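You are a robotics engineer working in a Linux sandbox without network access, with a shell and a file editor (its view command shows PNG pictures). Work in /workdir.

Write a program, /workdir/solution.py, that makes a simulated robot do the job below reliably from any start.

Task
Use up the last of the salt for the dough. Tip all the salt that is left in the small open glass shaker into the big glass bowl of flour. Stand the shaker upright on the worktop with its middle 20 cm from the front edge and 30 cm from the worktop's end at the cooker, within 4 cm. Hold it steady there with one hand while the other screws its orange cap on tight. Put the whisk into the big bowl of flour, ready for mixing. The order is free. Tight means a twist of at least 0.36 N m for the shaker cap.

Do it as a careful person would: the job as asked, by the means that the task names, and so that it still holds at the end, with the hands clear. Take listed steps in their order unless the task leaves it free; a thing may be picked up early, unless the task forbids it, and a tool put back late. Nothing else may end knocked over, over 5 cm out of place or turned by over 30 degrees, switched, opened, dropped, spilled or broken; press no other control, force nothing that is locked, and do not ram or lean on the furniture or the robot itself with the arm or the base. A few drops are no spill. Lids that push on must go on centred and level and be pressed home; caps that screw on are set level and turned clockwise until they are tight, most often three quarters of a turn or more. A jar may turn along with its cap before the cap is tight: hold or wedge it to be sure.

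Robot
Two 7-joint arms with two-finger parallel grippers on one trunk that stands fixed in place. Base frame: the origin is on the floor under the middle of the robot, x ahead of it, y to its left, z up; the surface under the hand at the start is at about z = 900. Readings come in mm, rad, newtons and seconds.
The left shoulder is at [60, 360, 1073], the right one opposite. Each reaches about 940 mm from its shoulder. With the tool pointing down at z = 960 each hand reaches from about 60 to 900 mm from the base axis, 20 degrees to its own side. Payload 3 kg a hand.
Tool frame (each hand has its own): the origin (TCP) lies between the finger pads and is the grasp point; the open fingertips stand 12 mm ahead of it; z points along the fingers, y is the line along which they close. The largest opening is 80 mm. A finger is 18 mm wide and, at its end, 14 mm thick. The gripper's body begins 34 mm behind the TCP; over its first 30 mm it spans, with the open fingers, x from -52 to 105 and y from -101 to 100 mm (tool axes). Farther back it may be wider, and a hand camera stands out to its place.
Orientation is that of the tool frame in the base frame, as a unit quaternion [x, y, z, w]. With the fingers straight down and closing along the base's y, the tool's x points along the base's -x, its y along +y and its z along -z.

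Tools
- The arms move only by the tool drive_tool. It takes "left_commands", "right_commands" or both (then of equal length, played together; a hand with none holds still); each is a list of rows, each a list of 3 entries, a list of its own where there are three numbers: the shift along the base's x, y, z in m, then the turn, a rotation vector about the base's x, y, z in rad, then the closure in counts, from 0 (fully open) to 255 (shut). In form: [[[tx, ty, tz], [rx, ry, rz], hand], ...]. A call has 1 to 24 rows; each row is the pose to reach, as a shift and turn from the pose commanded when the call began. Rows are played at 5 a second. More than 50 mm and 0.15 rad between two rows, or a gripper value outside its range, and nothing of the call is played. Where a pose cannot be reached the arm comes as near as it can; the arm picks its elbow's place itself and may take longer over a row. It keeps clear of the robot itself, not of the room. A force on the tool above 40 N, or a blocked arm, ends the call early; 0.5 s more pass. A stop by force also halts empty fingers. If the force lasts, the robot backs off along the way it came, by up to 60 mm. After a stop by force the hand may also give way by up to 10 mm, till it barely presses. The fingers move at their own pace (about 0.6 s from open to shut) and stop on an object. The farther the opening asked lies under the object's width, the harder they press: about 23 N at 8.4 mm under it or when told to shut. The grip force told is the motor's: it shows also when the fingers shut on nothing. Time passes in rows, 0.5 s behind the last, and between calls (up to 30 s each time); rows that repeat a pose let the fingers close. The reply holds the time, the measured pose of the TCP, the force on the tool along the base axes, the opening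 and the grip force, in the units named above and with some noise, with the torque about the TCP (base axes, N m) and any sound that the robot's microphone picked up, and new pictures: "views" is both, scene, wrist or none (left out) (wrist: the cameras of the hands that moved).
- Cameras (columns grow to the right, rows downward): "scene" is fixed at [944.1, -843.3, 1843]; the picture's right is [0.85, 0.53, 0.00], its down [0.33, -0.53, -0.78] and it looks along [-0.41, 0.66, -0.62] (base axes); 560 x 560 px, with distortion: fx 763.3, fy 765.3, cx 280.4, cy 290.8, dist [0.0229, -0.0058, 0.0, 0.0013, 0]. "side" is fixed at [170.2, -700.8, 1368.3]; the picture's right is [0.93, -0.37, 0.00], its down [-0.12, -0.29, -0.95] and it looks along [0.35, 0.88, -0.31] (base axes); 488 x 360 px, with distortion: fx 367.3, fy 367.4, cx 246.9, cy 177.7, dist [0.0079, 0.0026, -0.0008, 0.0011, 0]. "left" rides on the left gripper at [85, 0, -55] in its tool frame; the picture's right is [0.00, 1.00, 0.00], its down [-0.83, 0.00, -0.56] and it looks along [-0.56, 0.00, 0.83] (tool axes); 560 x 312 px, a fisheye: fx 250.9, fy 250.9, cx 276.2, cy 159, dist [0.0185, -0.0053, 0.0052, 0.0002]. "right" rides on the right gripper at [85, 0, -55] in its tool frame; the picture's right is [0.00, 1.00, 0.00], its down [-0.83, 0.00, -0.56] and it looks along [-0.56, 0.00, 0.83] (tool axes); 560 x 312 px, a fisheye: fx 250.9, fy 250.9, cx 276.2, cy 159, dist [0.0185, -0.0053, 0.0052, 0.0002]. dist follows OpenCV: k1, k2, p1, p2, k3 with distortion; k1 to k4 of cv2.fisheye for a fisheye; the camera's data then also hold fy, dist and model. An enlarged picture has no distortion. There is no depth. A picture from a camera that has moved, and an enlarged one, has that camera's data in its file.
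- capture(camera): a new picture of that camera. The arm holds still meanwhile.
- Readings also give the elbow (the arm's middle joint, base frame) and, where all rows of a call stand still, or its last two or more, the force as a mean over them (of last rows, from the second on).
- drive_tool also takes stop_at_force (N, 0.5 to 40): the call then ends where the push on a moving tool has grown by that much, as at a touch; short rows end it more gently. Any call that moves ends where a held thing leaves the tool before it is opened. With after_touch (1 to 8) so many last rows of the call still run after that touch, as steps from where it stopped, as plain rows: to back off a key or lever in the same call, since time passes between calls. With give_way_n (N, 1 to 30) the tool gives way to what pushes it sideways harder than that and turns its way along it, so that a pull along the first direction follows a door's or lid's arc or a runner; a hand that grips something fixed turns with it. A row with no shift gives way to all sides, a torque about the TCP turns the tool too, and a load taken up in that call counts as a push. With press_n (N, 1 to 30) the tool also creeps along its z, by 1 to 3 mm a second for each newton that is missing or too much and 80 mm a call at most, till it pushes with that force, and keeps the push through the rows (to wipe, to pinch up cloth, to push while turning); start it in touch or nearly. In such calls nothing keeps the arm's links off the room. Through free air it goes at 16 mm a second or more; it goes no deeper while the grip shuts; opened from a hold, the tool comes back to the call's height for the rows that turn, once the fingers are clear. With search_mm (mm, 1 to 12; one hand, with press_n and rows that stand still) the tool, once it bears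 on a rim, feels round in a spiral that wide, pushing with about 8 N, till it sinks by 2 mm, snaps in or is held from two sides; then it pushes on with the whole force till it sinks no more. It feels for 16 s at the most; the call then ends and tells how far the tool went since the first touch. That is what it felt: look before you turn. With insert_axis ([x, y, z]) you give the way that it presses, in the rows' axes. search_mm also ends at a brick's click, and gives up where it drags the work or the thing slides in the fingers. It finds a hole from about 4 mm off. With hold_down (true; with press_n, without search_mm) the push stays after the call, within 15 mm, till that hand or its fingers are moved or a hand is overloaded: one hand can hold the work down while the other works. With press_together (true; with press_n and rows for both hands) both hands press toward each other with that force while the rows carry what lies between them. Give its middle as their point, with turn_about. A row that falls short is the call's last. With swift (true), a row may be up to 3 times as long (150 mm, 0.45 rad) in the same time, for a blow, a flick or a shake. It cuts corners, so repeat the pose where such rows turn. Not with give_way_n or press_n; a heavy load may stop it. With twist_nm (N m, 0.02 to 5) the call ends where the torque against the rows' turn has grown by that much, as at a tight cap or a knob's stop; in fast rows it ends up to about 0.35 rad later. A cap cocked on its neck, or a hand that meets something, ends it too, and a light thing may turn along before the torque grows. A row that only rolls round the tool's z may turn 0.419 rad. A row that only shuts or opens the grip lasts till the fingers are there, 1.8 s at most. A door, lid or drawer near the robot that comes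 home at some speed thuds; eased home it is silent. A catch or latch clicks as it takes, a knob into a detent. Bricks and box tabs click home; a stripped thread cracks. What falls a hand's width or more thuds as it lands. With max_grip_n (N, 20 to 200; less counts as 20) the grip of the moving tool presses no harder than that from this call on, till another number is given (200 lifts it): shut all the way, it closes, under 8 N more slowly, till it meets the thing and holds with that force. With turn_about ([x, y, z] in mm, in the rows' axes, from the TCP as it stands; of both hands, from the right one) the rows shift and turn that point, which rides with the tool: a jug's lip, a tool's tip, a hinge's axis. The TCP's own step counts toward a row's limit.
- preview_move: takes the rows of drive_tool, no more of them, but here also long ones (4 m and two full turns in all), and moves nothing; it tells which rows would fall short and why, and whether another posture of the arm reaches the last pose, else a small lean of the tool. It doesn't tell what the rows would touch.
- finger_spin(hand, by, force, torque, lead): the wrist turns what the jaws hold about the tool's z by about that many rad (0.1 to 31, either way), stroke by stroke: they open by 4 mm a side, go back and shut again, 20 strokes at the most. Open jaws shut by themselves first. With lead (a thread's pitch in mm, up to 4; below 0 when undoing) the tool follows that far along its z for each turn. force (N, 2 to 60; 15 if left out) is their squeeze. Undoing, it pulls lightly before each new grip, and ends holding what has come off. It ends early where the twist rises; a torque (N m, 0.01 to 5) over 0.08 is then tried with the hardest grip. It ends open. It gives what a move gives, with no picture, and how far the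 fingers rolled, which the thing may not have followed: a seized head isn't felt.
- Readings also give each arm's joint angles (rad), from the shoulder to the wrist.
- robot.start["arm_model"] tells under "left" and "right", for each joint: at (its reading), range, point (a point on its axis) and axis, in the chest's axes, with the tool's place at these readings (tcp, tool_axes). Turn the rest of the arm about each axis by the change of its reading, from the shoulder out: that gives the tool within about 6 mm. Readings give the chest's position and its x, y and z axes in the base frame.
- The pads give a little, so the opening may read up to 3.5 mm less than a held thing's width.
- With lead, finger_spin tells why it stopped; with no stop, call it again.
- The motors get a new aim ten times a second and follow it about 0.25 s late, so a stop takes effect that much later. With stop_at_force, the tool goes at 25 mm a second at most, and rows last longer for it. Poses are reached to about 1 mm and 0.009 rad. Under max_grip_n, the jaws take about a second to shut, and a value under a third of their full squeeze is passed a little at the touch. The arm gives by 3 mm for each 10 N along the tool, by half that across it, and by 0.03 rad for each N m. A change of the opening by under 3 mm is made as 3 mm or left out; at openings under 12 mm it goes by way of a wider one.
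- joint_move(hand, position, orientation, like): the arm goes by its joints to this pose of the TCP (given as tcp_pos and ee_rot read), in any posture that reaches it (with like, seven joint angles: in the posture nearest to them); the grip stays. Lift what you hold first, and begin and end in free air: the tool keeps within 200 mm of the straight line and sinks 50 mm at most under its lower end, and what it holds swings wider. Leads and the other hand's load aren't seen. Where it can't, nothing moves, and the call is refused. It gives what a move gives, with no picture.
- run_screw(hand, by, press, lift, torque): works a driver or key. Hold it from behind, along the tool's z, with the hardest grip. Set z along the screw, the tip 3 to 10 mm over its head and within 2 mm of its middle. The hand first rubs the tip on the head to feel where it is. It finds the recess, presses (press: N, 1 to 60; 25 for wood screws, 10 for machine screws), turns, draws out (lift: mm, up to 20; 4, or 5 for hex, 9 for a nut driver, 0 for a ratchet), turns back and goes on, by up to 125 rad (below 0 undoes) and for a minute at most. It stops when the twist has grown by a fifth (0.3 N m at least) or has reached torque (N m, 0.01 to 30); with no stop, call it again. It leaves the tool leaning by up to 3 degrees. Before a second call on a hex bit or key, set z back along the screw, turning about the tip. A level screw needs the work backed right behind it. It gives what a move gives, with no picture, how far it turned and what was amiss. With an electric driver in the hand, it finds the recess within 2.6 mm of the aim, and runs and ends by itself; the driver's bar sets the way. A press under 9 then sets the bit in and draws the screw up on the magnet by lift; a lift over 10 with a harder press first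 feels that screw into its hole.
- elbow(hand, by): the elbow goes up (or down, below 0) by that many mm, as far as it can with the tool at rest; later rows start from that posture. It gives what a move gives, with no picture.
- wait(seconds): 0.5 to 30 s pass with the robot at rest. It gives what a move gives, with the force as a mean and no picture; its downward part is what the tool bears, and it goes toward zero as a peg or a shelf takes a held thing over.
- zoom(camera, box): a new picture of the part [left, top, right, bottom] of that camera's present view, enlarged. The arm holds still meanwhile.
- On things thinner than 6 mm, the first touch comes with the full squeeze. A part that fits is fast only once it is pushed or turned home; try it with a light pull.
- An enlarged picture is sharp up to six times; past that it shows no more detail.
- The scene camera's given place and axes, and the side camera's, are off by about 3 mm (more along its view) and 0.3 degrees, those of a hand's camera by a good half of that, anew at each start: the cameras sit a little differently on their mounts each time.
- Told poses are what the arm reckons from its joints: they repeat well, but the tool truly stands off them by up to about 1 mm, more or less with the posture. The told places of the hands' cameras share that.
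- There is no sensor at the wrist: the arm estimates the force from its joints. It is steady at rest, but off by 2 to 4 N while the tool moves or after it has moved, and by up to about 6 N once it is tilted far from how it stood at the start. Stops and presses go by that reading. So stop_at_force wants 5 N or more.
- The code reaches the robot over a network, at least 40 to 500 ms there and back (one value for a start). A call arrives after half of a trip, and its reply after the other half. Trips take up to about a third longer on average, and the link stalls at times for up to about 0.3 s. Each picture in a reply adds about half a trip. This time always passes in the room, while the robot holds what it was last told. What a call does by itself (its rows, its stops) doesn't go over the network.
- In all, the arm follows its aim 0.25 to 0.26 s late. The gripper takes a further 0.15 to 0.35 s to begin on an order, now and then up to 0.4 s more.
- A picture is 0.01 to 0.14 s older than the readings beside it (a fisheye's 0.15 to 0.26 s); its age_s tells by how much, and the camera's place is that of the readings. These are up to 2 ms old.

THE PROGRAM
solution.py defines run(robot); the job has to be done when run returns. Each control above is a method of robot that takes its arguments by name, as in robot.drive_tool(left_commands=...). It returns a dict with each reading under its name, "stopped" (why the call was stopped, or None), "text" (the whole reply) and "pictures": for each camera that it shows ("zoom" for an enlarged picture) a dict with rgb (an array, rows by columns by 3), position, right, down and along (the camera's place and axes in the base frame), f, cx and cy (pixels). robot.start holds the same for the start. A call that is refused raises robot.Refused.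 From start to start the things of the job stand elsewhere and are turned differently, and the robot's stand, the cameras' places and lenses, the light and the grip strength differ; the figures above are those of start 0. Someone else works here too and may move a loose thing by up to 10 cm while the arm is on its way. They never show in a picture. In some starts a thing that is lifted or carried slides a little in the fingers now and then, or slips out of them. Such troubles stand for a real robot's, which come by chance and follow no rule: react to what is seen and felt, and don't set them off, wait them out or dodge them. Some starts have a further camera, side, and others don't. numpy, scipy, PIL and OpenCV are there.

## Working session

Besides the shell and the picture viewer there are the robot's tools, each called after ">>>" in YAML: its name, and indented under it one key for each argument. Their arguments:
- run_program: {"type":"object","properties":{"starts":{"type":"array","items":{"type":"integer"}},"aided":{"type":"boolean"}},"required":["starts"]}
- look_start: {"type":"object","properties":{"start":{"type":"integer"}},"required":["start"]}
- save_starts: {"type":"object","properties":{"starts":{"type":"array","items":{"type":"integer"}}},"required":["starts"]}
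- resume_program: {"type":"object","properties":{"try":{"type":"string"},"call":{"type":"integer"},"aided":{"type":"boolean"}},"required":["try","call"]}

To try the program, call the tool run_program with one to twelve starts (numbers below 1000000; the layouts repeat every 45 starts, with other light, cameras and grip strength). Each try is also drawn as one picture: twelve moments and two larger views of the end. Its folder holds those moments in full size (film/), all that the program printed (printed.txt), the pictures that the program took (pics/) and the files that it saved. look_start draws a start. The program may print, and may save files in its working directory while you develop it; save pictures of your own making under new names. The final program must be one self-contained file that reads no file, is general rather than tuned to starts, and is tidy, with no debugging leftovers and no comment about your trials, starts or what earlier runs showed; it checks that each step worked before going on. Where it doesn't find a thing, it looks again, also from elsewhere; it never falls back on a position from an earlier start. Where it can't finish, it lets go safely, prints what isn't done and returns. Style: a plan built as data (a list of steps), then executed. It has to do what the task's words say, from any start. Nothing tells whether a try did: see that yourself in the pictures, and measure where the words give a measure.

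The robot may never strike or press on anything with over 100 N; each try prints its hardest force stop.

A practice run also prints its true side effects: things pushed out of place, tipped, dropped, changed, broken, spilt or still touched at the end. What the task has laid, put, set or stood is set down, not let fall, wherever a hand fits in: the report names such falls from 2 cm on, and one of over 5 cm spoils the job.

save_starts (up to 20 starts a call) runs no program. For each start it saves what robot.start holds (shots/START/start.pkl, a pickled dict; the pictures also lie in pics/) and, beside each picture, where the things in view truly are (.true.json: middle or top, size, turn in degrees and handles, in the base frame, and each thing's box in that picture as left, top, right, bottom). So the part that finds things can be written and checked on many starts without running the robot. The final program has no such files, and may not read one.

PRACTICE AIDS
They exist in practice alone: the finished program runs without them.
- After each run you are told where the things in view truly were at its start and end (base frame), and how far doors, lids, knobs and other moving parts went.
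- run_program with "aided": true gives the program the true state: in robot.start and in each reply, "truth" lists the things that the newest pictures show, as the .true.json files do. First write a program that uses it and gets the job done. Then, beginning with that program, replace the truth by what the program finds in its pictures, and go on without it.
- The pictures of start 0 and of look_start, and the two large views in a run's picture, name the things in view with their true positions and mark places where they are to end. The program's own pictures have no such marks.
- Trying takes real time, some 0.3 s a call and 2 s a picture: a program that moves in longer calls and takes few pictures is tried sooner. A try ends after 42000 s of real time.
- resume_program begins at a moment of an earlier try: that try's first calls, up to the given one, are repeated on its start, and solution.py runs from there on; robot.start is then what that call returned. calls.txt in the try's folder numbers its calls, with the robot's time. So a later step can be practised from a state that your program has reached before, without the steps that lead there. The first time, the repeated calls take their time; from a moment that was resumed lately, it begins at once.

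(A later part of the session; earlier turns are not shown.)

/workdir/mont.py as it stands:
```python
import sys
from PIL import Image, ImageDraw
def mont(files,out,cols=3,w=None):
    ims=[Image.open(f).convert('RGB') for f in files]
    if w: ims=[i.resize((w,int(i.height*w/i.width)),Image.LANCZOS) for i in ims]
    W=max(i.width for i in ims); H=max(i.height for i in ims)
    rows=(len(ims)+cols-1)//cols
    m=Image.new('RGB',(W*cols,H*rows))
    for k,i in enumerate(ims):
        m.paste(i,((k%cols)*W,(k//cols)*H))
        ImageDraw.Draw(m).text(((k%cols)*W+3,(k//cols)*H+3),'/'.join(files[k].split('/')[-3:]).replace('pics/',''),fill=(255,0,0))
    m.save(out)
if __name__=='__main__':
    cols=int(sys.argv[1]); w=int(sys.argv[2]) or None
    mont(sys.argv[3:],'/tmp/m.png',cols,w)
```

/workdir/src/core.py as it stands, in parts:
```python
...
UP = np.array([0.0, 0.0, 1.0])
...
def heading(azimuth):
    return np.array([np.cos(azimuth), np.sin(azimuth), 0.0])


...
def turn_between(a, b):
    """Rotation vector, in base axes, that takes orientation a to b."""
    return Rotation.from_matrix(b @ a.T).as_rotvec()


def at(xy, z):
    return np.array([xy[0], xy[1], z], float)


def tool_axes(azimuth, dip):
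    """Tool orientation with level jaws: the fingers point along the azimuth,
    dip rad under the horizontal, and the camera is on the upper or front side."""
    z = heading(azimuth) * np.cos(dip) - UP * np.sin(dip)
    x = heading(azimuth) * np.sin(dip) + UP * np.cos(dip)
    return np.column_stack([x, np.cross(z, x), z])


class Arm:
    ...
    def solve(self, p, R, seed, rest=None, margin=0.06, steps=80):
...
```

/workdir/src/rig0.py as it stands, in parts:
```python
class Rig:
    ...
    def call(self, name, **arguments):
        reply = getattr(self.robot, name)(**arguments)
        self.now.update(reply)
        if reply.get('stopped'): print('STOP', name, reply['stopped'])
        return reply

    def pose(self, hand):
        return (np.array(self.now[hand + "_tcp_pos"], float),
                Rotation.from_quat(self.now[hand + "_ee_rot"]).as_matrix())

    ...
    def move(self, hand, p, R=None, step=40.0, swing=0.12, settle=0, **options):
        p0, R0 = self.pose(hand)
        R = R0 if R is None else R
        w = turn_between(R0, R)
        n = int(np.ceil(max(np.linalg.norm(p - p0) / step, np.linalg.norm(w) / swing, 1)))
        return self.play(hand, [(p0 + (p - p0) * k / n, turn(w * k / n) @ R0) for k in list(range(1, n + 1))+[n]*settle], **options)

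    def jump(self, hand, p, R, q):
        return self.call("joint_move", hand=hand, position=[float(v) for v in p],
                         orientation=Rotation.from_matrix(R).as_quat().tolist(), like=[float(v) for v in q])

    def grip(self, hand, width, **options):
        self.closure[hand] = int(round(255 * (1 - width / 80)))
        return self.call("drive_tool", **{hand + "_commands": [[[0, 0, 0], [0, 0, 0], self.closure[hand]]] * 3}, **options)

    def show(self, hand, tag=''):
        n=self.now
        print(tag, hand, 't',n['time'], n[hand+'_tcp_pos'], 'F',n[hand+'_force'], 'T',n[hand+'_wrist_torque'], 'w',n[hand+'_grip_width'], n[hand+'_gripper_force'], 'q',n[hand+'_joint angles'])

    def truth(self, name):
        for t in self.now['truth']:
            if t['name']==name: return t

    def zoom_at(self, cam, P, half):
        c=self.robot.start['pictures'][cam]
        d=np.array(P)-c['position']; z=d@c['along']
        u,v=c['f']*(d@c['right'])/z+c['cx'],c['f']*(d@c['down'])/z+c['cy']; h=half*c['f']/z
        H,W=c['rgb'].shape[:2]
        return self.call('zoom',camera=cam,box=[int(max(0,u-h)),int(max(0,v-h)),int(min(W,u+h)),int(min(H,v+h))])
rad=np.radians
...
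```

>>> resume_program:
  try: "005_start0"
  call: 53
  aided: true

```text
start 0: the program ran to its end; ended at 149 s after 40 calls; force stops 0; side effects: salt shaker is still touched; salt shaker/cap is still touched; mixing bowl is still touched; picture: runs/006_start0/film.png
truly, at the start (base frame, mm): salt shaker middle [738.0, -44.0, 949.0], turned -180.0 degrees; glass mixing bowl middle [454.0, 34.0, 959.0], turned 171.0 degrees; worktop front top [475.0, 300.0, 900.0], turned -90.0 degrees; whisk middle [445.0, 413.0, 922.0], turned 154.0 degrees; kitchen scale tare button middle [652.0, 146.0, 919.0], slid to -0.0 (shut 0.0, open 2.0)
truly, at the end (base frame, mm): salt shaker middle [550.0, -159.0, 949.0], turned -153.0 degrees; glass mixing bowl middle [453.0, 35.0, 959.0], turned 170.0 degrees; worktop front top [475.0, 300.0, 900.0], turned -90.0 degrees; whisk middle [445.0, 413.0, 922.0], turned 154.0 degrees; shaker cap middle [550.0, -159.0, 991.0], turned -130.0 degrees; top baking unit drawer middle [584.0, -138.0, 771.0], slid to 0.0 (shut 0.0, open 475.0); kitchen scale tare button middle [652.0, 146.0, 919.0], slid to -0.0 (shut 0.0, open 2.0); second baking unit drawer middle [584.0, -138.0, 629.0], slid to 0.0 (shut 0.0, open 475.0); butter chunk middle [862.0, -305.0, 921.0]; butter chunk middle [857.0, -367.0, 920.0]; egg yolk middle [934.0, -136.0, 912.0]; butter chunk middle [915.0, -295.0, 922.0]; egg yolk middle [939.0, -173.0, 912.0]; butter chunk middle [897.0, -340.0, 917.0]; butter plate middle [900.0, -341.0, 912.0], turned -90.0 degrees; kitchen scale middle [735.0, 205.0, 909.0], turned -87.0 degrees
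truly, parts that move: kitchen scale tare button slides from 0 (shut) to 2 (open) mm: -0 at the start, -0 to -0 on the way, -0 at the end; top baking unit drawer slides from 0 (shut) to 475 (open) mm: 0 at the start, 0 to 0 on the way, 0 at the end; second baking unit drawer slides from 0 (shut) to 475 (open) mm: 0 at the start, 0 to 0 on the way, 0 at the end
[550.0, -158.0, 949.0], -151.0, 0) RT [0.42, 0.0, -0.25] RF [-4.4, 1.4, -3.0]
0 [549.2, -157.7, 1000.2] az -62.7 F [2.1, 1.4, 4.4] T [-0.38, 0.3, 0.15] q7 -3.239
    cap ([549.0, -158.0, 994.0], 157.0, 0) shaker ([549.0, -158.0, 949.0], -151.0, 0) RT [0.29, -0.08, -0.32] RF [-5.7, 1.4, -2.0]
time: 90.1
left_tcp_pos: [549.2, -157.7, 1000.2]
left_ee_rot: [0.823, -0.506, 0.22, 0.133]
left_force: [2.1, 1.4, 4.4]
left_wrist_torque: [-0.38, 0.3, 0.15]
left_grip_width: 41.9
left_gripper_force: 22.8
left_joint angles: [0.115, 0.506, 0.726, 1.904, -0.368, 0.37, -3.239]
left_elbow: [260.0, 281.9,
  re [549.3, -158.1, 998.5] az -14.9 F [-0.8, 1.6, 0.6] T [-0.37, -0.04, -0.05] q7 -2.033
1 [549.1, -158.1, 998.1] az -63.0 F [0.6, 0.5, 4.1] T [-0.16, 0.18, 0.06] q7 -3.222
    cap ([549.0, -158.0, 993.0], 109.0, 0) shaker ([549.0, -158.0, 949.0], -151.0, 0) RT [0.34, -0.08, -0.17] RF [-5.8, 1.6, -2.3]
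  re [549.0, -158.0, 996.2] az -15.0 F [-0.4, 0.5, 0.5] T [-0.38, 0.0, 0.12] q7 -2.032
2 [549.0, -157.7, 995.7] az -62.9 F [2.4, 0.6, 4.8] T [-0.3, 0.23, -0.06] q7 -3.204
    cap ([549.0, -158.0, 993.0], 61.0, 0) shaker ([549.0, -158.0, 949.0], -151.0, 0) RT [0.29, -0.05, -0.16] RF [-4.2, -0.1, -1.9]
  re [548.2, -157.6, 993.5] az -15.5 F [-0.1, 0.8, 0.8] T [-0.43, 0.04, 0.09] q7 -2.028
3 [548.8, -157.2, 993.0] az -62.8 F [0.9, 1.7, 5.8] T [-0.3, 0.21, 0.08] q7 -3.197
    cap ([549.0, -158.0, 992.0], 13.0, 0) shaker ([549.0, -158.0, 949.0], -152.0, 0) RT [0.44, -0.05, -0.08] RF [-3.1, 0.1, -3.2]
  re [548.8, -158.6, 991.4] az -15.2 F [2.7, 2.9, 1.1] T [-0.66, 0.12, 0.11] q7 -2.019
4 [549.3, -158.8, 990.9] az -63.0 F [4.0, 2.8, 3.8] T [-0.2, 0.47, -0.06] q7 -3.182
    cap ([549.0, -159.0, 992.0], -35.0, 0) shaker ([549.0, -159.0, 949.0], -152.0, 0) RT [0.29, -0.11, -0.07] RF [-4.7, -1.0, -2.7]
  re [548.2, -158.0, 990.2] az -15.0 F [-0.9, 1.3, 3.7] T [-0.46, -0.06, -0.16] q7 -2.023
5 [548.5, -157.6, 989.8] az -63.2 F [0.8, 2.4, 3.7] T [-0.32, 0.11, 0.32] q7 -3.18
    cap ([549.0, -159.0, 992.0], -83.0, 0) shaker ([549.0, -159.0, 949.0], -153.0, 0) RT [0.22, -0.09, -0.24] RF [-5.4, 1.3, -2.2]
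  re [548.9, -158.3, 990.4] az -15.2 F [1.1, 0.9, 4.1] T [-0.26, 0.31, -0.2] q7 -2.005
6 [549.0, -157.7, 990.0] az -62.4 F [1.7, 0.6, 4.7] T [-0.41, 0.09, 0.16] q7 -3.157
    cap ([549.0, -158.0, 991.0], -130.0, 0) shaker ([549.0, -159.0, 949.0], -153.0, 0) RT [0.55, -0.08, -0.31] RF [-6.4, 0.6, -3.7]
  re [548.5, -158.2, 990.3] az -15.0 F [-1.1, -0.8, 4.5] T [0.01, 0.1, -0.15] q7 -2.007
```

```bash
cd /workdir; head -5 runs/006_start0/printed.txt; cat runs/006_start0/calls.txt | sed -n 53,62p; cat > src/e3.py <<'E'
def run(robot):
    g=Rig(robot); g.closure['right']=255; g.closure['left']=255
    def tr():
        g.call('capture',camera='right')
        c,s=g.truth('shaker cap'),g.truth('salt shaker')
        print('    cap',c and (c['centre'][2],c['yaw'],c['tilt']),'shaker',s and (s['centre'],s['yaw'],s['tilt']), 'RT',g.now['right_wrist_torque'],'RF',g.now['right_force'])
    def sh(t):
        n=g.now; R=g.pose('left')[1]
        print(t,n['left_tcp_pos'],'az %.1f'%np.degrees(np.arctan2(R[1,2],R[0,2])),'F',n['left_force'],'T',n['left_wrist_torque'], [l for l in n['text'].split('\n') if 'sound' in l or 'heard' in l])
    G=np.array([549.,-158,0])
    stops=0
    for k in range(14):
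        g.grip('left',54)
        g.move('left',at(G,1000),tool_axes(rad(-15),rad(60)))
        g.grip('left',0)
        rows=[[[0,0,0],[0,0,-rad(48)*i/12],255] for i in range(1,13)]
        r=g.call('drive_tool',left_commands=rows,twist_nm=0.5 if stops<2 else 2.0); sh(k); tr()
        if r['stopped'] or stops: stops+=1
        if stops>=5: break
    g.call('zoom',camera='right',box=[156,42,396,282])
E
cat src/core.py src/rig0.py src/e3.py > solution.py
```

```text
a [549.4, -157.9, 1021.8] az -14.8 F [0.8, 1.0, 1.9] T [-0.43, 0.23, 0.16] q7 -2.094
b [549.3, -158.1, 1000.9] az -14.9 F [0.0, 1.3, 1.4] T [-0.28, -0.04, 0.09] q7 -2.056
    cap ([549.0, -158.0, 994.0], -155.0, 0) shaker ([550.0, -158.0, 949.0], -151.0, 0) RT [0.42, 0.0, -0.25] RF [-4.4, 1.4, -3.0]
0 [549.2, -157.7, 1000.2] az -62.7 F [2.1, 1.4, 4.4] T [-0.38, 0.3, 0.15] q7 -3.239
    cap ([549.0, -158.0, 994.0], 157.0, 0) shaker ([549.0, -158.0, 949.0], -151.0, 0) RT [0.29, -0.08, -0.32] RF [-5.7, 1.4, -2.0]
53 83.3 s drive_tool
54 84.2 s drive_tool
55 87.1 s drive_tool
56 87.2 s capture
57 87.4 s zoom
58 90.1 s drive_tool
59 90.2 s capture
60 91.8 s drive_tool
61 93.8 s drive_tool
62 95.9 s drive_tool
```

>>> resume_program:
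  try: "006_start0"
  call: 58
  aided: true

```text
start 0: the program ran to its end; ended at 182 s after 56 calls; force stops 0; side effects: salt shaker is still touched; salt shaker/cap is still touched; picture: runs/007_start0/film.png
truly, at the start (base frame, mm): salt shaker middle [738.0, -44.0, 949.0], turned -180.0 degrees; glass mixing bowl middle [454.0, 34.0, 959.0], turned 171.0 degrees; worktop front top [475.0, 300.0, 900.0], turned -90.0 degrees; whisk middle [445.0, 413.0, 922.0], turned 154.0 degrees; kitchen scale tare button middle [652.0, 146.0, 919.0], slid to -0.0 (shut 0.0, open 2.0)
truly, at the end (base frame, mm): salt shaker middle [551.0, -163.0, 949.0], turned -164.0 degrees; glass mixing bowl middle [454.0, 34.0, 959.0], turned 171.0 degrees; worktop front top [475.0, 300.0, 900.0], turned -90.0 degrees; whisk middle [445.0, 413.0, 922.0], turned 154.0 degrees; shaker cap middle [551.0, -162.0, 991.0], turned -168.0 degrees; top baking unit drawer middle [584.0, -138.0, 771.0], slid to 0.0 (shut 0.0, open 475.0); kitchen scale tare button middle [652.0, 146.0, 919.0], slid to -0.0 (shut 0.0, open 2.0); second baking unit drawer middle [584.0, -138.0, 629.0], slid to 0.0 (shut 0.0, open 475.0); butter chunk middle [862.0, -305.0, 921.0]; butter chunk middle [857.0, -367.0, 920.0]; egg yolk middle [934.0, -136.0, 912.0]; butter chunk middle [915.0, -295.0, 922.0]; egg yolk middle [939.0, -173.0, 912.0]; butter chunk middle [897.0, -340.0, 917.0]; butter plate middle [900.0, -341.0, 912.0], turned -90.0 degrees; kitchen scale middle [735.0, 205.0, 909.0], turned -87.0 degrees
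truly, parts that move: kitchen scale tare button slides from 0 (shut) to 2 (open) mm: -0 at the start, -0 to -0 on the way, -0 at the end; top baking unit drawer slides from 0 (shut) to 475 (open) mm: 0 at the start, 0 to 0 on the way, 0 at the end; second baking unit drawer slides from 0 (shut) to 475 (open) mm: 0 at the start, 0 to 0 on the way, 0 at the end
0 [548.5, -158.1, 1000.3] az -62.6 F [2.5, 2.6, 1.1] T [-0.42, 0.21, 0.02] []
    cap (993.0, 109.0, 1) shaker ([549.0, -158.0, 949.0], -151.0, 0) RT [0.37, -0.2, -0.17] RF [-5.2, 1.4, -2.0]
1 [549.0, -157.8, 999.5] az -62.6 F [2.2, 1.9, 0.2] T [-0.25, 0.37, -0.08] []
    cap (993.0, 61.0, 0) shaker ([550.0, -158.0, 949.0], -151.0, 0) RT [0.17, -0.18, -0.19] RF [-5.3, 1.0, -1.1]
2 [549.2, -158.1, 1000.7] az -62.7 F [0.6, 1.7, 1.9] T [-0.33, 0.02, -0.01] []
    cap (993.0, 13.0, 0) shaker ([550.0, -158.0, 949.0], -151.0, 0) RT [0.34, -0.08, -0.3] RF [-5.4, 0.4, -2.0]
3 [549.0, -158.5, 999.8] az -63.3 F [2.7, 1.0, 1.4] T [-0.28, 0.15, -0.04] []
    cap (992.0, -35.0, 1) shaker ([549.0, -158.0, 949.0], -151.0, 1) RT [0.26, -0.16, -0.19] RF [-6.6, 1.8, -2.0]
4 [548.9, -157.5, 1000.0] az -62.6 F [1.6, 0.8, 0.7] T [-0.39, 0.2, 0.12] []
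    cap (992.0, -83.0, 0) shaker ([550.0, -158.0, 949.0], -151.0, 0) RT [0.21, -0.14, -0.21] RF [-4.7, 3.7, -1.5]
5 [549.3, -157.9, 999.7] az -63.0 F [0.7, 1.5, 1.0] T [-0.36, 0.18, 0.28] []
    cap (991.0, -131.0, 0) shaker ([550.0, -158.0, 949.0], -152.0, 0) RT [0.16, -0.25, -0.51] RF [-5.8, 1.0, -2.0]
STOP drive_tool stopped in row 4 (left hand): the torque grew by the amount asked; the commanded pose is now the measured one
6 [549.8, -158.2, 999.9] az -28.5 F [-0.9, 1.9, 0.4] T [-0.53, -0.02, -0.29] []
    cap (991.0, -143.0, 0) shaker ([549.0, -158.0, 949.0], -154.0, 0) RT [0.41, -0.01, -0.08] RF [-2.9, 1.8, -2.4]
STOP drive_tool stopped in row 3 (left hand): the torque grew by the amount asked; the commanded pose is now the measured one
7 [549.6, -157.5, 1000.6] az -19.5 F [0.8, 0.8, 0.8] T [-0.51, 0.2, -0.42] []
    cap (991.0, -148.0, 0) shaker ([550.0, -158.0, 949.0], -155.0, 0) RT [0.38, -0.14, 0.19] RF [-2.6, 1.7, -2.8]
8 [549.2, -157.9, 1000.8] az -61.3 F [1.1, 2.4, 1.4] T [-0.64, 0.3, 0.54] []
    cap (991.0, -162.0, 1) shaker ([550.0, -159.0, 949.0], -158.0, 1) RT [0.52, -0.08, -0.87] RF [-4.3, 0.5, -2.8]
9 [549.3, -157.7, 1000.4] az -63.1 F [-1.2, -0.3, 1.1] T [-0.18, 0.1, 0.52] []
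    cap (991.0, -168.0, 1) shaker ([551.0, -162.0, 950.0], -164.0, 1) RT [0.29, -0.02, -0.57] RF [-0.5, 2.1, -1.2]
10 [548.7, -157.6, 999.9] az -62.4 F [-1.6, 2.1, 3.0] T [-0.38, 0.16, 0.43] []
    cap (991.0, -168.0, 1) shaker ([551.0, -163.0, 949.0], -164.0, 1) RT [0.43, 0.08, -0.74] RF [-3.0, -0.8, -1.7]
```

```bash
cd /workdir
sed -n 76,84p runs/007_start0/calls.txt; cat > src/e3.py <<'E'
def run(robot):
    g=Rig(robot); g.closure['right']=255; g.closure['left']=255
    def tr():
        g.call('capture',camera='right')
        c,s=g.truth('shaker cap'),g.truth('salt shaker')
        return (c['yaw'],s['yaw'],c['yaw']-s['yaw'],s['centre'])
    def T():
        a=[]
        for i in range(3):
            g.call('wait',seconds=0.5); a.append((g.now['left_wrist_torque'][2],g.now['right_wrist_torque'][2]))
        return np.array(a)
    G=np.array([549.,-158,0])
    for k,a in enumerate([35,10,10,10,10,10,15,20,30]):
        g.grip('left',54)
        g.move('left',at(G,1000),tool_axes(rad(-25),rad(60)))
        g.grip('left',0)
        rows=[[[0,0,0],[0,0,-rad(a)*i/8],255] for i in range(1,9)]
        r=g.call('drive_tool',left_commands=rows); t1=T(); y1=tr(); R1=g.pose('left')[1]
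        g.grip('left',54); t2=T(); y2=tr(); R2=g.pose('left')[1]
        print(a,y1,y2[:3],'L',t1[:,0],t2[:,0],'R',t1[:,1],t2[:,1],'d',(t1-t2).mean(0),'spring',turn_between(R1,R2)*1000)
E
cat src/core.py src/rig0.py src/e3.py > solution.py
```

```text
76 122.6 s drive_tool
77 125.6 s drive_tool
78 125.7 s capture
79 127.2 s drive_tool
80 129.5 s drive_tool
81 131.6 s drive_tool
82 134.6 s drive_tool
83 134.8 s capture
84 136.5 s drive_tool
```

>>> resume_program:
  try: "007_start0"
  call: 82
  aided: true

```text
start 0: the program ran to its end; ended at 274 s after 117 calls; force stops 0; side effects: salt shaker is still touched; picture: runs/008_start0/film.png
truly, at the start (base frame, mm): salt shaker middle [738.0, -44.0, 949.0], turned -180.0 degrees; glass mixing bowl middle [454.0, 34.0, 959.0], turned 171.0 degrees; worktop front top [475.0, 300.0, 900.0], turned -90.0 degrees; whisk middle [445.0, 413.0, 922.0], turned 154.0 degrees; kitchen scale tare button middle [652.0, 146.0, 919.0], slid to -0.0 (shut 0.0, open 2.0)
truly, at the end (base frame, mm): salt shaker middle [550.0, -159.0, 949.0], turned -154.0 degrees; glass mixing bowl middle [454.0, 34.0, 959.0], turned 171.0 degrees; worktop front top [475.0, 300.0, 900.0], turned -90.0 degrees; whisk middle [445.0, 413.0, 922.0], turned 154.0 degrees; shaker cap middle [550.0, -159.0, 991.0], turned -158.0 degrees; top baking unit drawer middle [584.0, -138.0, 771.0], slid to 0.0 (shut 0.0, open 475.0); kitchen scale tare button middle [652.0, 146.0, 919.0], slid to -0.0 (shut 0.0, open 2.0); second baking unit drawer middle [584.0, -138.0, 629.0], slid to 0.0 (shut 0.0, open 475.0); butter chunk middle [862.0, -305.0, 921.0]; butter chunk middle [857.0, -367.0, 920.0]; egg yolk middle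 [934.0, -136.0, 912.0]; butter chunk middle [915.0, -295.0, 922.0]; egg yolk middle [939.0, -173.0, 912.0]; butter chunk middle [897.0, -340.0, 917.0]; butter plate middle [900.0, -341.0, 912.0], turned -90.0 degrees; kitchen scale middle [735.0, 205.0, 909.0], turned -87.0 degrees
truly, parts that move: kitchen scale tare button slides from 0 (shut) to 2 (open) mm: -0 at the start, -0 to -0 on the way, -0 at the end; top baking unit drawer slides from 0 (shut) to 475 (open) mm: 0 at the start, 0 to 0 on the way, 0 at the end; second baking unit drawer slides from 0 (shut) to 475 (open) mm: 0 at the start, 0 to 0 on the way, 0 at the end
35 (-118.0, -151.0, 33.0, [549.0, -158.0, 949.0]) (-118.0, -151.0, 33.0) L [0.09 0.09 0.08] [0.07 0.07 0.07] R [-0.27 -0.27 -0.26] [-0.25 -0.26 -0.26] d [ 0.02 -0.01] spring [0. 0. 0.]
10 (-128.0, -152.0, 24.0, [550.0, -158.0, 949.0]) (-128.0, -151.0, 23.0) L [0.09 0.08 0.08] [0.05 0.05 0.05] R [-0.33 -0.32 -0.34] [-0.31 -0.31 -0.3 ] d [ 0.03 -0.02] spring [0. 0. 0.]
10 (-137.0, -153.0, 16.0, [550.0, -158.0, 949.0]) (-137.0, -153.0, 16.0) L [0.22 0.21 0.19] [0.01 0.   0.  ] R [-0.62 -0.63 -0.61] [-0.36 -0.39 -0.37] d [ 0.2  -0.25] spring [ 0.54  1.32 -8.6 ]
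10 (-146.0, -154.0, 8.0, [550.0, -159.0, 949.0]) (-145.0, -154.0, 9.0) L [0.55 0.55 0.55] [0.01 0.01 0.01] R [-0.96 -0.97 -0.95] [-0.45 -0.45 -0.44] d [ 0.54 -0.51] spring [ -0.2   -1.57 -17.46]
10 (-154.0, -155.0, 1.0, [550.0, -159.0, 949.0]) (-153.0, -154.0, 1.0) L [0.72 0.71 0.7 ] [-0.12 -0.13 -0.12] R [-0.84 -0.84 -0.82] [-0.16 -0.16 -0.16] d [ 0.83 -0.67] spring [ -0.2   -1.57 -17.47]
10 (-160.0, -156.0, -4.0, [550.0, -159.0, 949.0]) (-158.0, -155.0, -3.0) L [0.65 0.66 0.66] [0.01 0.   0.01] R [-0.71 -0.73 -0.75] [-0.2 -0.2 -0.2] d [ 0.65 -0.53] spring [ -0.02  -1.06 -16.9 ]
15 (-160.0, -156.0, -4.0, [549.0, -158.0, 949.0]) (-158.0, -155.0, -3.0) L [0.65 0.65 0.63] [0.18 0.18 0.19] R [-0.88 -0.85 -0.86] [-0.37 -0.37 -0.38] d [ 0.46 -0.49] spring [  0.4    0.25 -17.66]
20 (-160.0, -156.0, -4.0, [549.0, -158.0, 949.0]) (-158.0, -154.0, -4.0) L [0.6 0.6 0.6] [0.13 0.13 0.13] R [-0.7  -0.72 -0.71] [-0.17 -0.19 -0.18] d [ 0.47 -0.53] spring [  1.42   0.39 -12.87]
30 (-159.0, -155.0, -4.0, [550.0, -160.0, 949.0]) (-158.0, -154.0, -4.0) L [0.53 0.51 0.5 ] [0.2  0.19 0.2 ] R [-0.45 -0.46 -0.46] [-0.22 -0.23 -0.24] d [ 0.32 -0.23] spring [  1.23  -0.2  -13.66]
```

```bash
cd /workdir
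cat > src/e4.py <<'E'
def run(robot):
    g=Rig(robot)
    W=g.truth('whisk'); B=np.array(g.truth('glass mixing bowl')['centre']); yaw=rad(W['yaw'])
    g.move('right',np.array([400,-400,1300.]))
    P=np.array(W['centre'])-heading(yaw)*(205-136.5)
    best=None
    for flip in (0,1):
        R=tool_axes(yaw+np.pi*(1-flip),rad(90))
        for q7 in (-2.5,-0.8,1.0):
            rest=np.array([0,0.2,0,2.0,0,1.0,q7]); q=g.arms['left'].solve(at(P,1100),R,rest,rest)
            if q is not None:
                c=abs(q[6]+0.8)+flip*1.0
                if best is None or c<best[0]: best=(c,flip,R,q)
    _,flip,R,q=best; print(flip,q)
    g.jump('left',at(P,1100),R,q); g.call('capture',camera='left')
    g.grip('left',55)
    g.move('left',at(P,940),R); g.move('left',at(P,915),R,step=5,stop_at_force=6); g.grip('left',0,views='wrist'); g.show('left')
    g.move('left',at(P,1100),R,views='both'); g.show('left'); print(g.truth('whisk'))
    az=rad(-110) if not flip else rad(-160); tilt=rad(30)
    R2=tool_axes(az+np.pi,rad(90)-tilt) if not flip else tool_axes(az,rad(90)+tilt)
    d=heading(az)*np.cos(tilt)-UP*np.sin(tilt)
    tip=at(B+heading(az)*60,1030); p=tip-d*205
    rest=np.array([0.5,0.2,0,2.0,0,1.0,-1 if not flip else 1]); q=g.arms['left'].solve(p,R2,rest,rest); print(q)
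    g.move('left',at(P,1180),R)
    g.jump('left',p+UP*50,R2,q); g.move('left',p,R2,views='both'); print(g.truth('whisk'))
    g.move('left',p-UP*110,R2,step=5,stop_at_force=5,views='both'); g.show('left'); print(g.truth('whisk'), 'tip',g.pose('left')[0]+d*205)
    g.zoom_at('scene',at(B,1000),220); g.zoom_at('side',at(B,1000),220)
    g.grip('left',55); g.call('wait',seconds=1); g.move('left',g.pose('left')[0]-R2[:,2]*80,R2,views='both'); print(g.truth('whisk'))
    g.zoom_at('scene',at(B,1000),220); g.zoom_at('side',at(B,1000),220)
E
cat src/core.py src/rig0.py src/e4.py > solution.py
```

```text
(no output)
```

>>> run_program:
  starts: [0,1,2]
  aided: true

```text
start 0: the program ran to its end; ended at 29 s after 19 calls; force stops 0; side effects: none; picture: runs/009_start0/film.png
truly, at the start (base frame, mm): salt shaker middle [738.0, -44.0, 949.0], turned -180.0 degrees; glass mixing bowl middle [454.0, 34.0, 959.0], turned 171.0 degrees; worktop front top [475.0, 300.0, 900.0], turned -90.0 degrees; whisk middle [445.0, 413.0, 922.0], turned 154.0 degrees; kitchen scale tare button middle [652.0, 146.0, 919.0], slid to -0.0 (shut 0.0, open 2.0)
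truly, at the end (base frame, mm): salt shaker middle [738.0, -44.0, 949.0], turned -180.0 degrees; glass mixing bowl middle [456.0, 36.0, 959.0], turned 167.0 degrees; worktop front top [475.0, 300.0, 900.0], turned -90.0 degrees; whisk middle [501.0, 47.0, 997.0], turned -162.0 degrees; kitchen scale tare button middle [652.0, 146.0, 919.0], slid to -0.0 (shut 0.0, open 2.0); shaker cap middle [430.0, -150.0, 911.0], turned -90.0 degrees; kitchen scale middle [735.0, 205.0, 909.0], turned -87.0 degrees; top baking unit drawer middle [584.0, -138.0, 771.0], slid to 0.0 (shut 0.0, open 475.0); teaspoon middle [740.0, 350.0, 907.0], turned 2.0 degrees
truly, parts that move: kitchen scale tare button slides from 0 (shut) to 2 (open) mm: -0 at the start, -0 to -0 on the way, -0 at the end; right baking cupboard door turns from 0 (shut) to 108 (open) degrees: 0 at the start, 0 to 0 on the way, 0 at the end; top baking unit drawer slides from 0 (shut) to 475 (open) mm: 0 at the start, 0 to 0 on the way, 0 at the end
1 [-0.05 -0.32  0.    2.34  0.    1.12 -0.51]
 left t 10.8 [506.2, 383.0, 914.3] F [-0.9, 0.8, 1.4] T [-0.23, -0.03, -0.04] w 23.2 23.3 q [-0.035, -0.028, -0.016, 2.569, -0.003, 0.6, -0.51]
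 left t 12.5 [506.4, 383.2, 1100.7] F [0.3, 0.7, -0.8] T [-0.26, 0.14, -0.05] w 23.2 22.6 q [-0.033, -0.326, -0.017, 2.342, -0.003, 1.127, -0.501]
{'name': 'whisk', 'centre': [445.0, 412.0, 1108.0], 'size': [273.0, 65.0, 61.0], 'yaw': 155.0, 'tilt': 5, 'foot_top_z': [1065.0, 1151.0]}
[ 0.54 -0.09  0.07  2.12 -0.55  0.87  1.27]
{'name': 'whisk', 'centre': [505.0, 52.0, 1106.0], 'size': [273.0, 65.0, 61.0], 'yaw': -159.0, 'tilt': 26, 'foot_top_z': [1018.0, 1194.0]}
STOP drive_tool stopped in row 23 (left hand): the force on the tool changed by as much as was asked; the commanded pose now lies on the row's line, as far along as the tool got
 left t 23.3 [564.9, 74.0, 1028.5] F [-2.2, 1.5, 1.4] T [-0.58, -0.25, -0.07] w 23.2 23.2 q [0.365, 0.04, 0.218, 2.227, -0.71, 0.677, 1.456]
{'name': 'whisk', 'centre': [506.0, 51.0, 1001.0], 'size': [273.0, 65.0, 61.0], 'yaw': -159.0, 'tilt': 25, 'foot_top_z': [913.0, 1089.0]} tip [398.07  13.28 926.  ]
{'name': 'whisk', 'centre': [501.0, 47.0, 997.0], 'size': [273.0, 65.0, 61.0], 'yaw': -162.0, 'tilt': 23, 'foot_top_z': [914.0, 1080.0]}

start 1: the program ran to its end; ended at 33 s after 19 calls; force stops 0; side effects: none; picture: runs/009_start1/film.png
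truly, at the start (base frame, mm): salt shaker middle [727.0, -159.0, 949.0], turned 73.0 degrees; glass mixing bowl middle [590.0, 70.0, 959.0], turned -90.0 degrees; worktop front top [525.0, 300.0, 900.0], turned -90.0 degrees; whisk middle [559.0, 451.0, 922.0], turned -40.0 degrees
truly, at the end (base frame, mm): salt shaker middle [727.0, -159.0, 949.0], turned 73.0 degrees; glass mixing bowl middle [591.0, 72.0, 959.0], turned -93.0 degrees; worktop front top [525.0, 300.0, 900.0], turned -90.0 degrees; whisk middle [608.0, 116.0, 996.0], turned -112.0 degrees; kitchen scale tare button middle [702.0, 146.0, 919.0], slid to -0.0 (shut 0.0, open 2.0); kitchen scale middle [785.0, 205.0, 909.0], turned -87.0 degrees; teaspoon middle [790.0, 350.0, 907.0], turned 2.0 degrees; shaker cap middle [480.0, -150.0, 911.0], turned -90.0 degrees; pastry brush middle [800.0, 410.0, 906.0], turned -2.0 degrees; filling bowl middle [1000.0, 150.0, 927.0], turned -90.0 degrees; top baking unit drawer middle [634.0, -138.0, 771.0], slid to 0.0 (shut 0.0, open 475.0)
truly, parts that move: kitchen scale tare button slides from 0 (shut) to 2 (open) mm: -0 at the start, -0 to -0 on the way, -0 at the end; right baking cupboard door turns from 0 (shut) to 108 (open) degrees: 0 at the start, 0 to 0 on the way, 0 at the end; top baking unit drawer slides from 0 (shut) to 475 (open) mm: 0 at the start, 0 to 0 on the way, 0 at the end
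0 [-0.13 -0.27 -0.16  2.28 -0.05  1.12 -0.95]
 left t 12.1 [507.1, 495.3, 914.8] F [-0.7, -0.2, -0.2] T [-0.07, -0.05, 0.12] w 23.2 26.1 q [-0.103, 0.024, -0.19, 2.498, 0.002, 0.625, -0.991]
 left t 14.0 [505.7, 494.6, 1100.2] F [0.5, 0.2, -0.7] T [-0.07, 0.07, -0.01] w 23.2 25.9 q [-0.105, -0.272, -0.178, 2.286, -0.047, 1.124, -0.951]
{'name': 'whisk', 'centre': [558.0, 450.0, 1109.0], 'size': [273.0, 65.0, 61.0], 'yaw': -40.0, 'tilt': 5, 'foot_top_z': [1066.0, 1151.0]}
[ 0.5   0.14 -0.04  1.77 -0.53  1.33 -1.31]
{'name': 'whisk', 'centre': [608.0, 121.0, 1105.0], 'size': [273.0, 65.0, 61.0], 'yaw': -111.0, 'tilt': 25, 'foot_top_z': [1019.0, 1191.0]}
STOP drive_tool stopped in row 22 (left hand): the force on the tool changed by as much as was asked; the commanded pose now lies on the row's line, as far along as the tool got
 left t 25.9 [629.7, 179.0, 1026.3] F [0.0, -0.8, -0.1] T [-0.18, -0.26, 0.26] w 23.2 25.9 q [0.522, 0.227, -0.082, 1.922, -0.567, 1.117, -1.189]
{'name': 'whisk', 'centre': [608.0, 120.0, 999.0], 'size': [273.0, 65.0, 61.0], 'yaw': -110.0, 'tilt': 25, 'foot_top_z': [913.0, 1085.0]} tip [568.98  12.17 923.8 ]
{'name': 'whisk', 'centre': [608.0, 116.0, 996.0], 'size': [273.0, 65.0, 61.0], 'yaw': -112.0, 'tilt': 23, 'foot_top_z': [914.0, 1079.0]}

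start 2: the program ran to its end; ended at 29 s after 19 calls; force stops 0; side effects: none; picture: runs/009_start2/film.png
truly, at the start (base frame, mm): salt shaker middle [703.0, 35.0, 949.0], turned -103.0 degrees; glass mixing bowl middle [494.0, 160.0, 959.0], turned 178.0 degrees; worktop front top [525.0, 350.0, 900.0], turned -90.0 degrees; whisk middle [491.0, 435.0, 922.0], turned 35.0 degrees; shaker cap middle [480.0, -100.0, 911.0], turned -90.0 degrees
truly, at the end (base frame, mm): salt shaker middle [703.0, 35.0, 949.0], turned -103.0 degrees; glass mixing bowl middle [495.0, 162.0, 959.0], turned 176.0 degrees; worktop front top [525.0, 350.0, 900.0], turned -90.0 degrees; whisk middle [502.0, 182.0, 990.0], turned -110.0 degrees; kitchen scale tare button middle [702.0, 195.0, 919.0], slid to -0.0 (shut 0.0, open 2.0); kitchen scale middle [785.0, 255.0, 909.0], turned -87.0 degrees; shaker cap middle [480.0, -100.0, 911.0], turned -90.0 degrees; teaspoon middle [790.0, 400.0, 907.0], turned 2.0 degrees; pastry brush middle [800.0, 460.0, 906.0], turned -2.0 degrees
truly, parts that move: kitchen scale tare button slides from 0 (shut) to 2 (open) mm: -0 at the start, -0 to -0 on the way, -0 at the end; right baking cupboard door turns from 0 (shut) to 108 (open) degrees: 0 at the start, 0 to 0 on the way, 0 at the end
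0 [-0.11 -0.56  0.02  2.54  0.01  1.16  0.51]
 left t 11.2 [434.8, 395.7, 915.3] F [-0.8, -0.6, 1.6] T [-0.07, -0.21, 0.21] w 23.0 43.0 q [-0.112, -0.222, 0.017, 2.786, 0.009, 0.583, 0.506]
 left t 12.9 [434.9, 396.0, 1099.7] F [0.0, -0.8, -0.6] T [-0.25, -0.08, -0.02] w 23.0 42.6 q [-0.112, -0.555, 0.016, 2.538, 0.009, 1.159, 0.504]
{'name': 'whisk', 'centre': [491.0, 436.0, 1106.0], 'size': [273.0, 65.0, 61.0], 'yaw': 35.0, 'tilt': 5, 'foot_top_z': [1064.0, 1149.0]}
[ 0.41 -0.24 -0.04  2.22 -0.57  1.23 -1.33]
{'name': 'whisk', 'centre': [512.0, 208.0, 1107.0], 'size': [273.0, 65.0, 61.0], 'yaw': -110.0, 'tilt': 21, 'foot_top_z': [1029.0, 1185.0]}
STOP drive_tool stopped in row 22 (left hand): the force on the tool changed by as much as was asked; the commanded pose now lies on the row's line, as far along as the tool got
 left t 23.8 [534.9, 270.0, 1028.3] F [1.2, -1.8, 0.8] T [-0.15, 0.21, 0.12] w 22.8 42.9 q [0.346, -0.124, -0.003, 2.365, -0.635, 1.0, -1.203]
{'name': 'whisk', 'centre': [512.0, 208.0, 1004.0], 'size': [273.0, 65.0, 61.0], 'yaw': -110.0, 'tilt': 21, 'foot_top_z': [926.0, 1081.0]} tip [474.18 103.17 925.8 ]
{'name': 'whisk', 'centre': [502.0, 182.0, 990.0], 'size': [273.0, 65.0, 61.0], 'yaw': -110.0, 'tilt': 22, 'foot_top_z': [909.0, 1071.0]}
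```

```bash
cd /workdir/runs; python3 ../mont.py 4 440 $(ls 009_start0/pics/*zoom.png) $(ls 009_start2/pics/*zoom.png); cp /tmp/m.png /tmp/m1.png; python3 ../mont.py 3 560 $(ls 009_start2/pics/*left.png | tail -6)
```

```text
(no output)
```

View /tmp/m1.png

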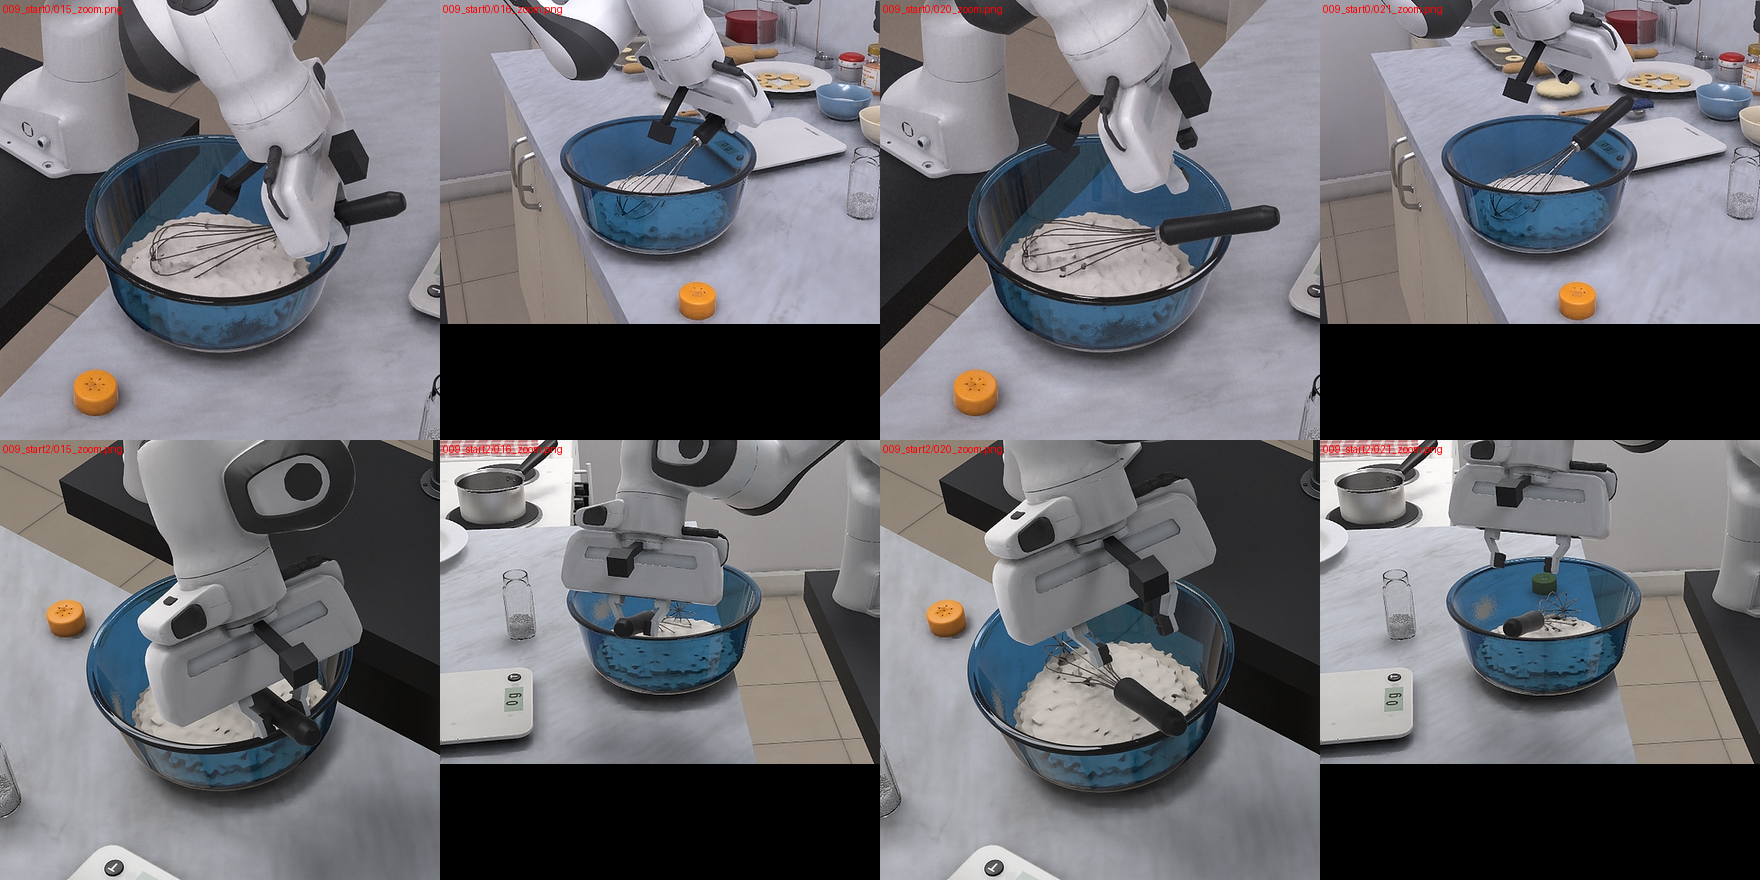

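View /tmp/m.png

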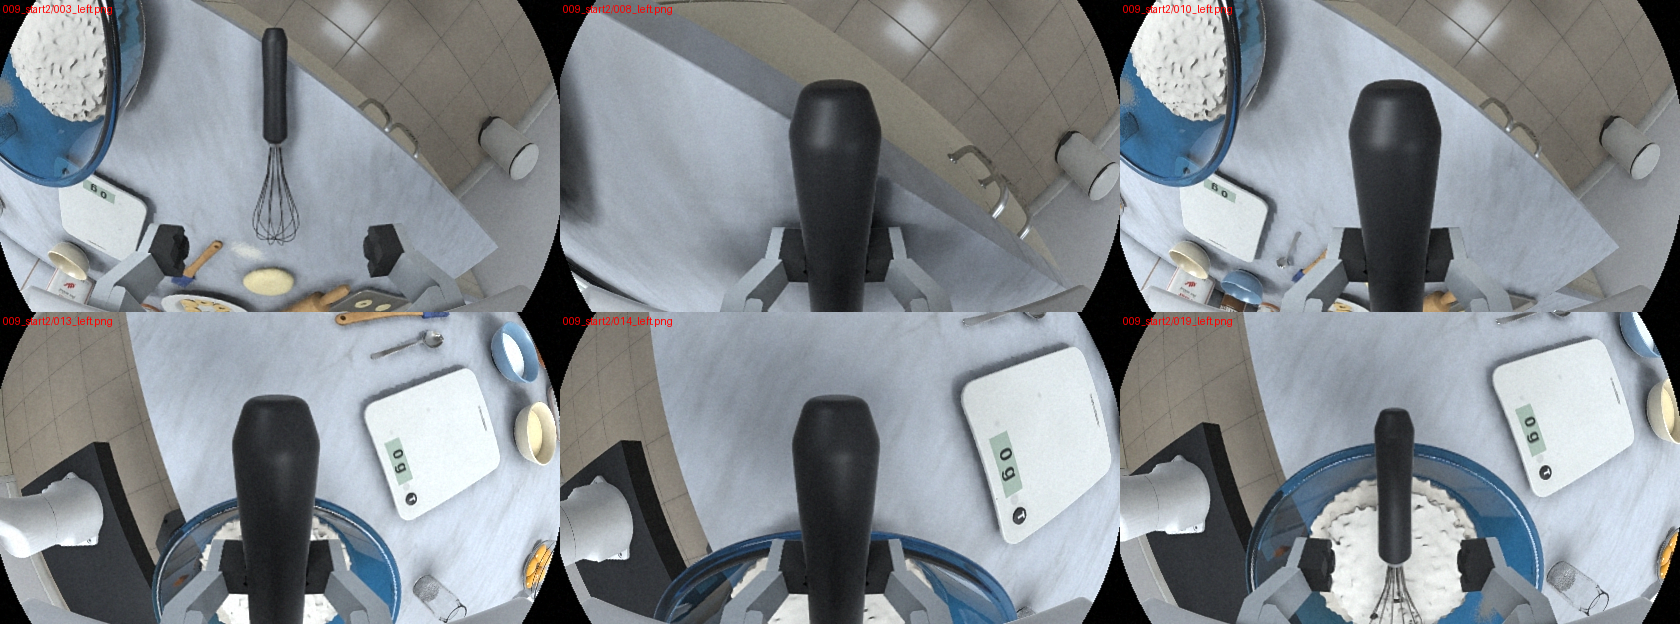

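```bash
cd /workdir
cat > src/e3.py <<'E'
def run(robot):
    g=Rig(robot); g.closure['right']=255; g.closure['left']=255
    def tr():
        g.call('capture',camera='right')
        c,s=g.truth('shaker cap'),g.truth('salt shaker')
        return (c['centre'],c['tilt'],s['centre'],s['tilt'])
    G=np.array([549.3,-158,0])
    for off in [(1.5,0),(-1.5,0),(0,1.5),(0,-1.5),(2.5,0),(-2.5,0),(0,2.5),(0,-2.5),(4,0),(0,4)]:
        P=G+[off[0],off[1],0]
        g.move('left',at(P,1022),tool_axes(rad(-45),rad(60)),settle=2); f0=np.array(g.now['left_force'])
        r=g.move('left',at(P,999),step=1.5,stop_at_force=6); print(off,g.now['left_tcp_pos'],np.array(g.now['left_force'])-f0,tr())
        g.move('left',at(P,1022),step=4)
E
cat src/core.py src/rig0.py src/e3.py > solution.py
```

```text
(no output)
```

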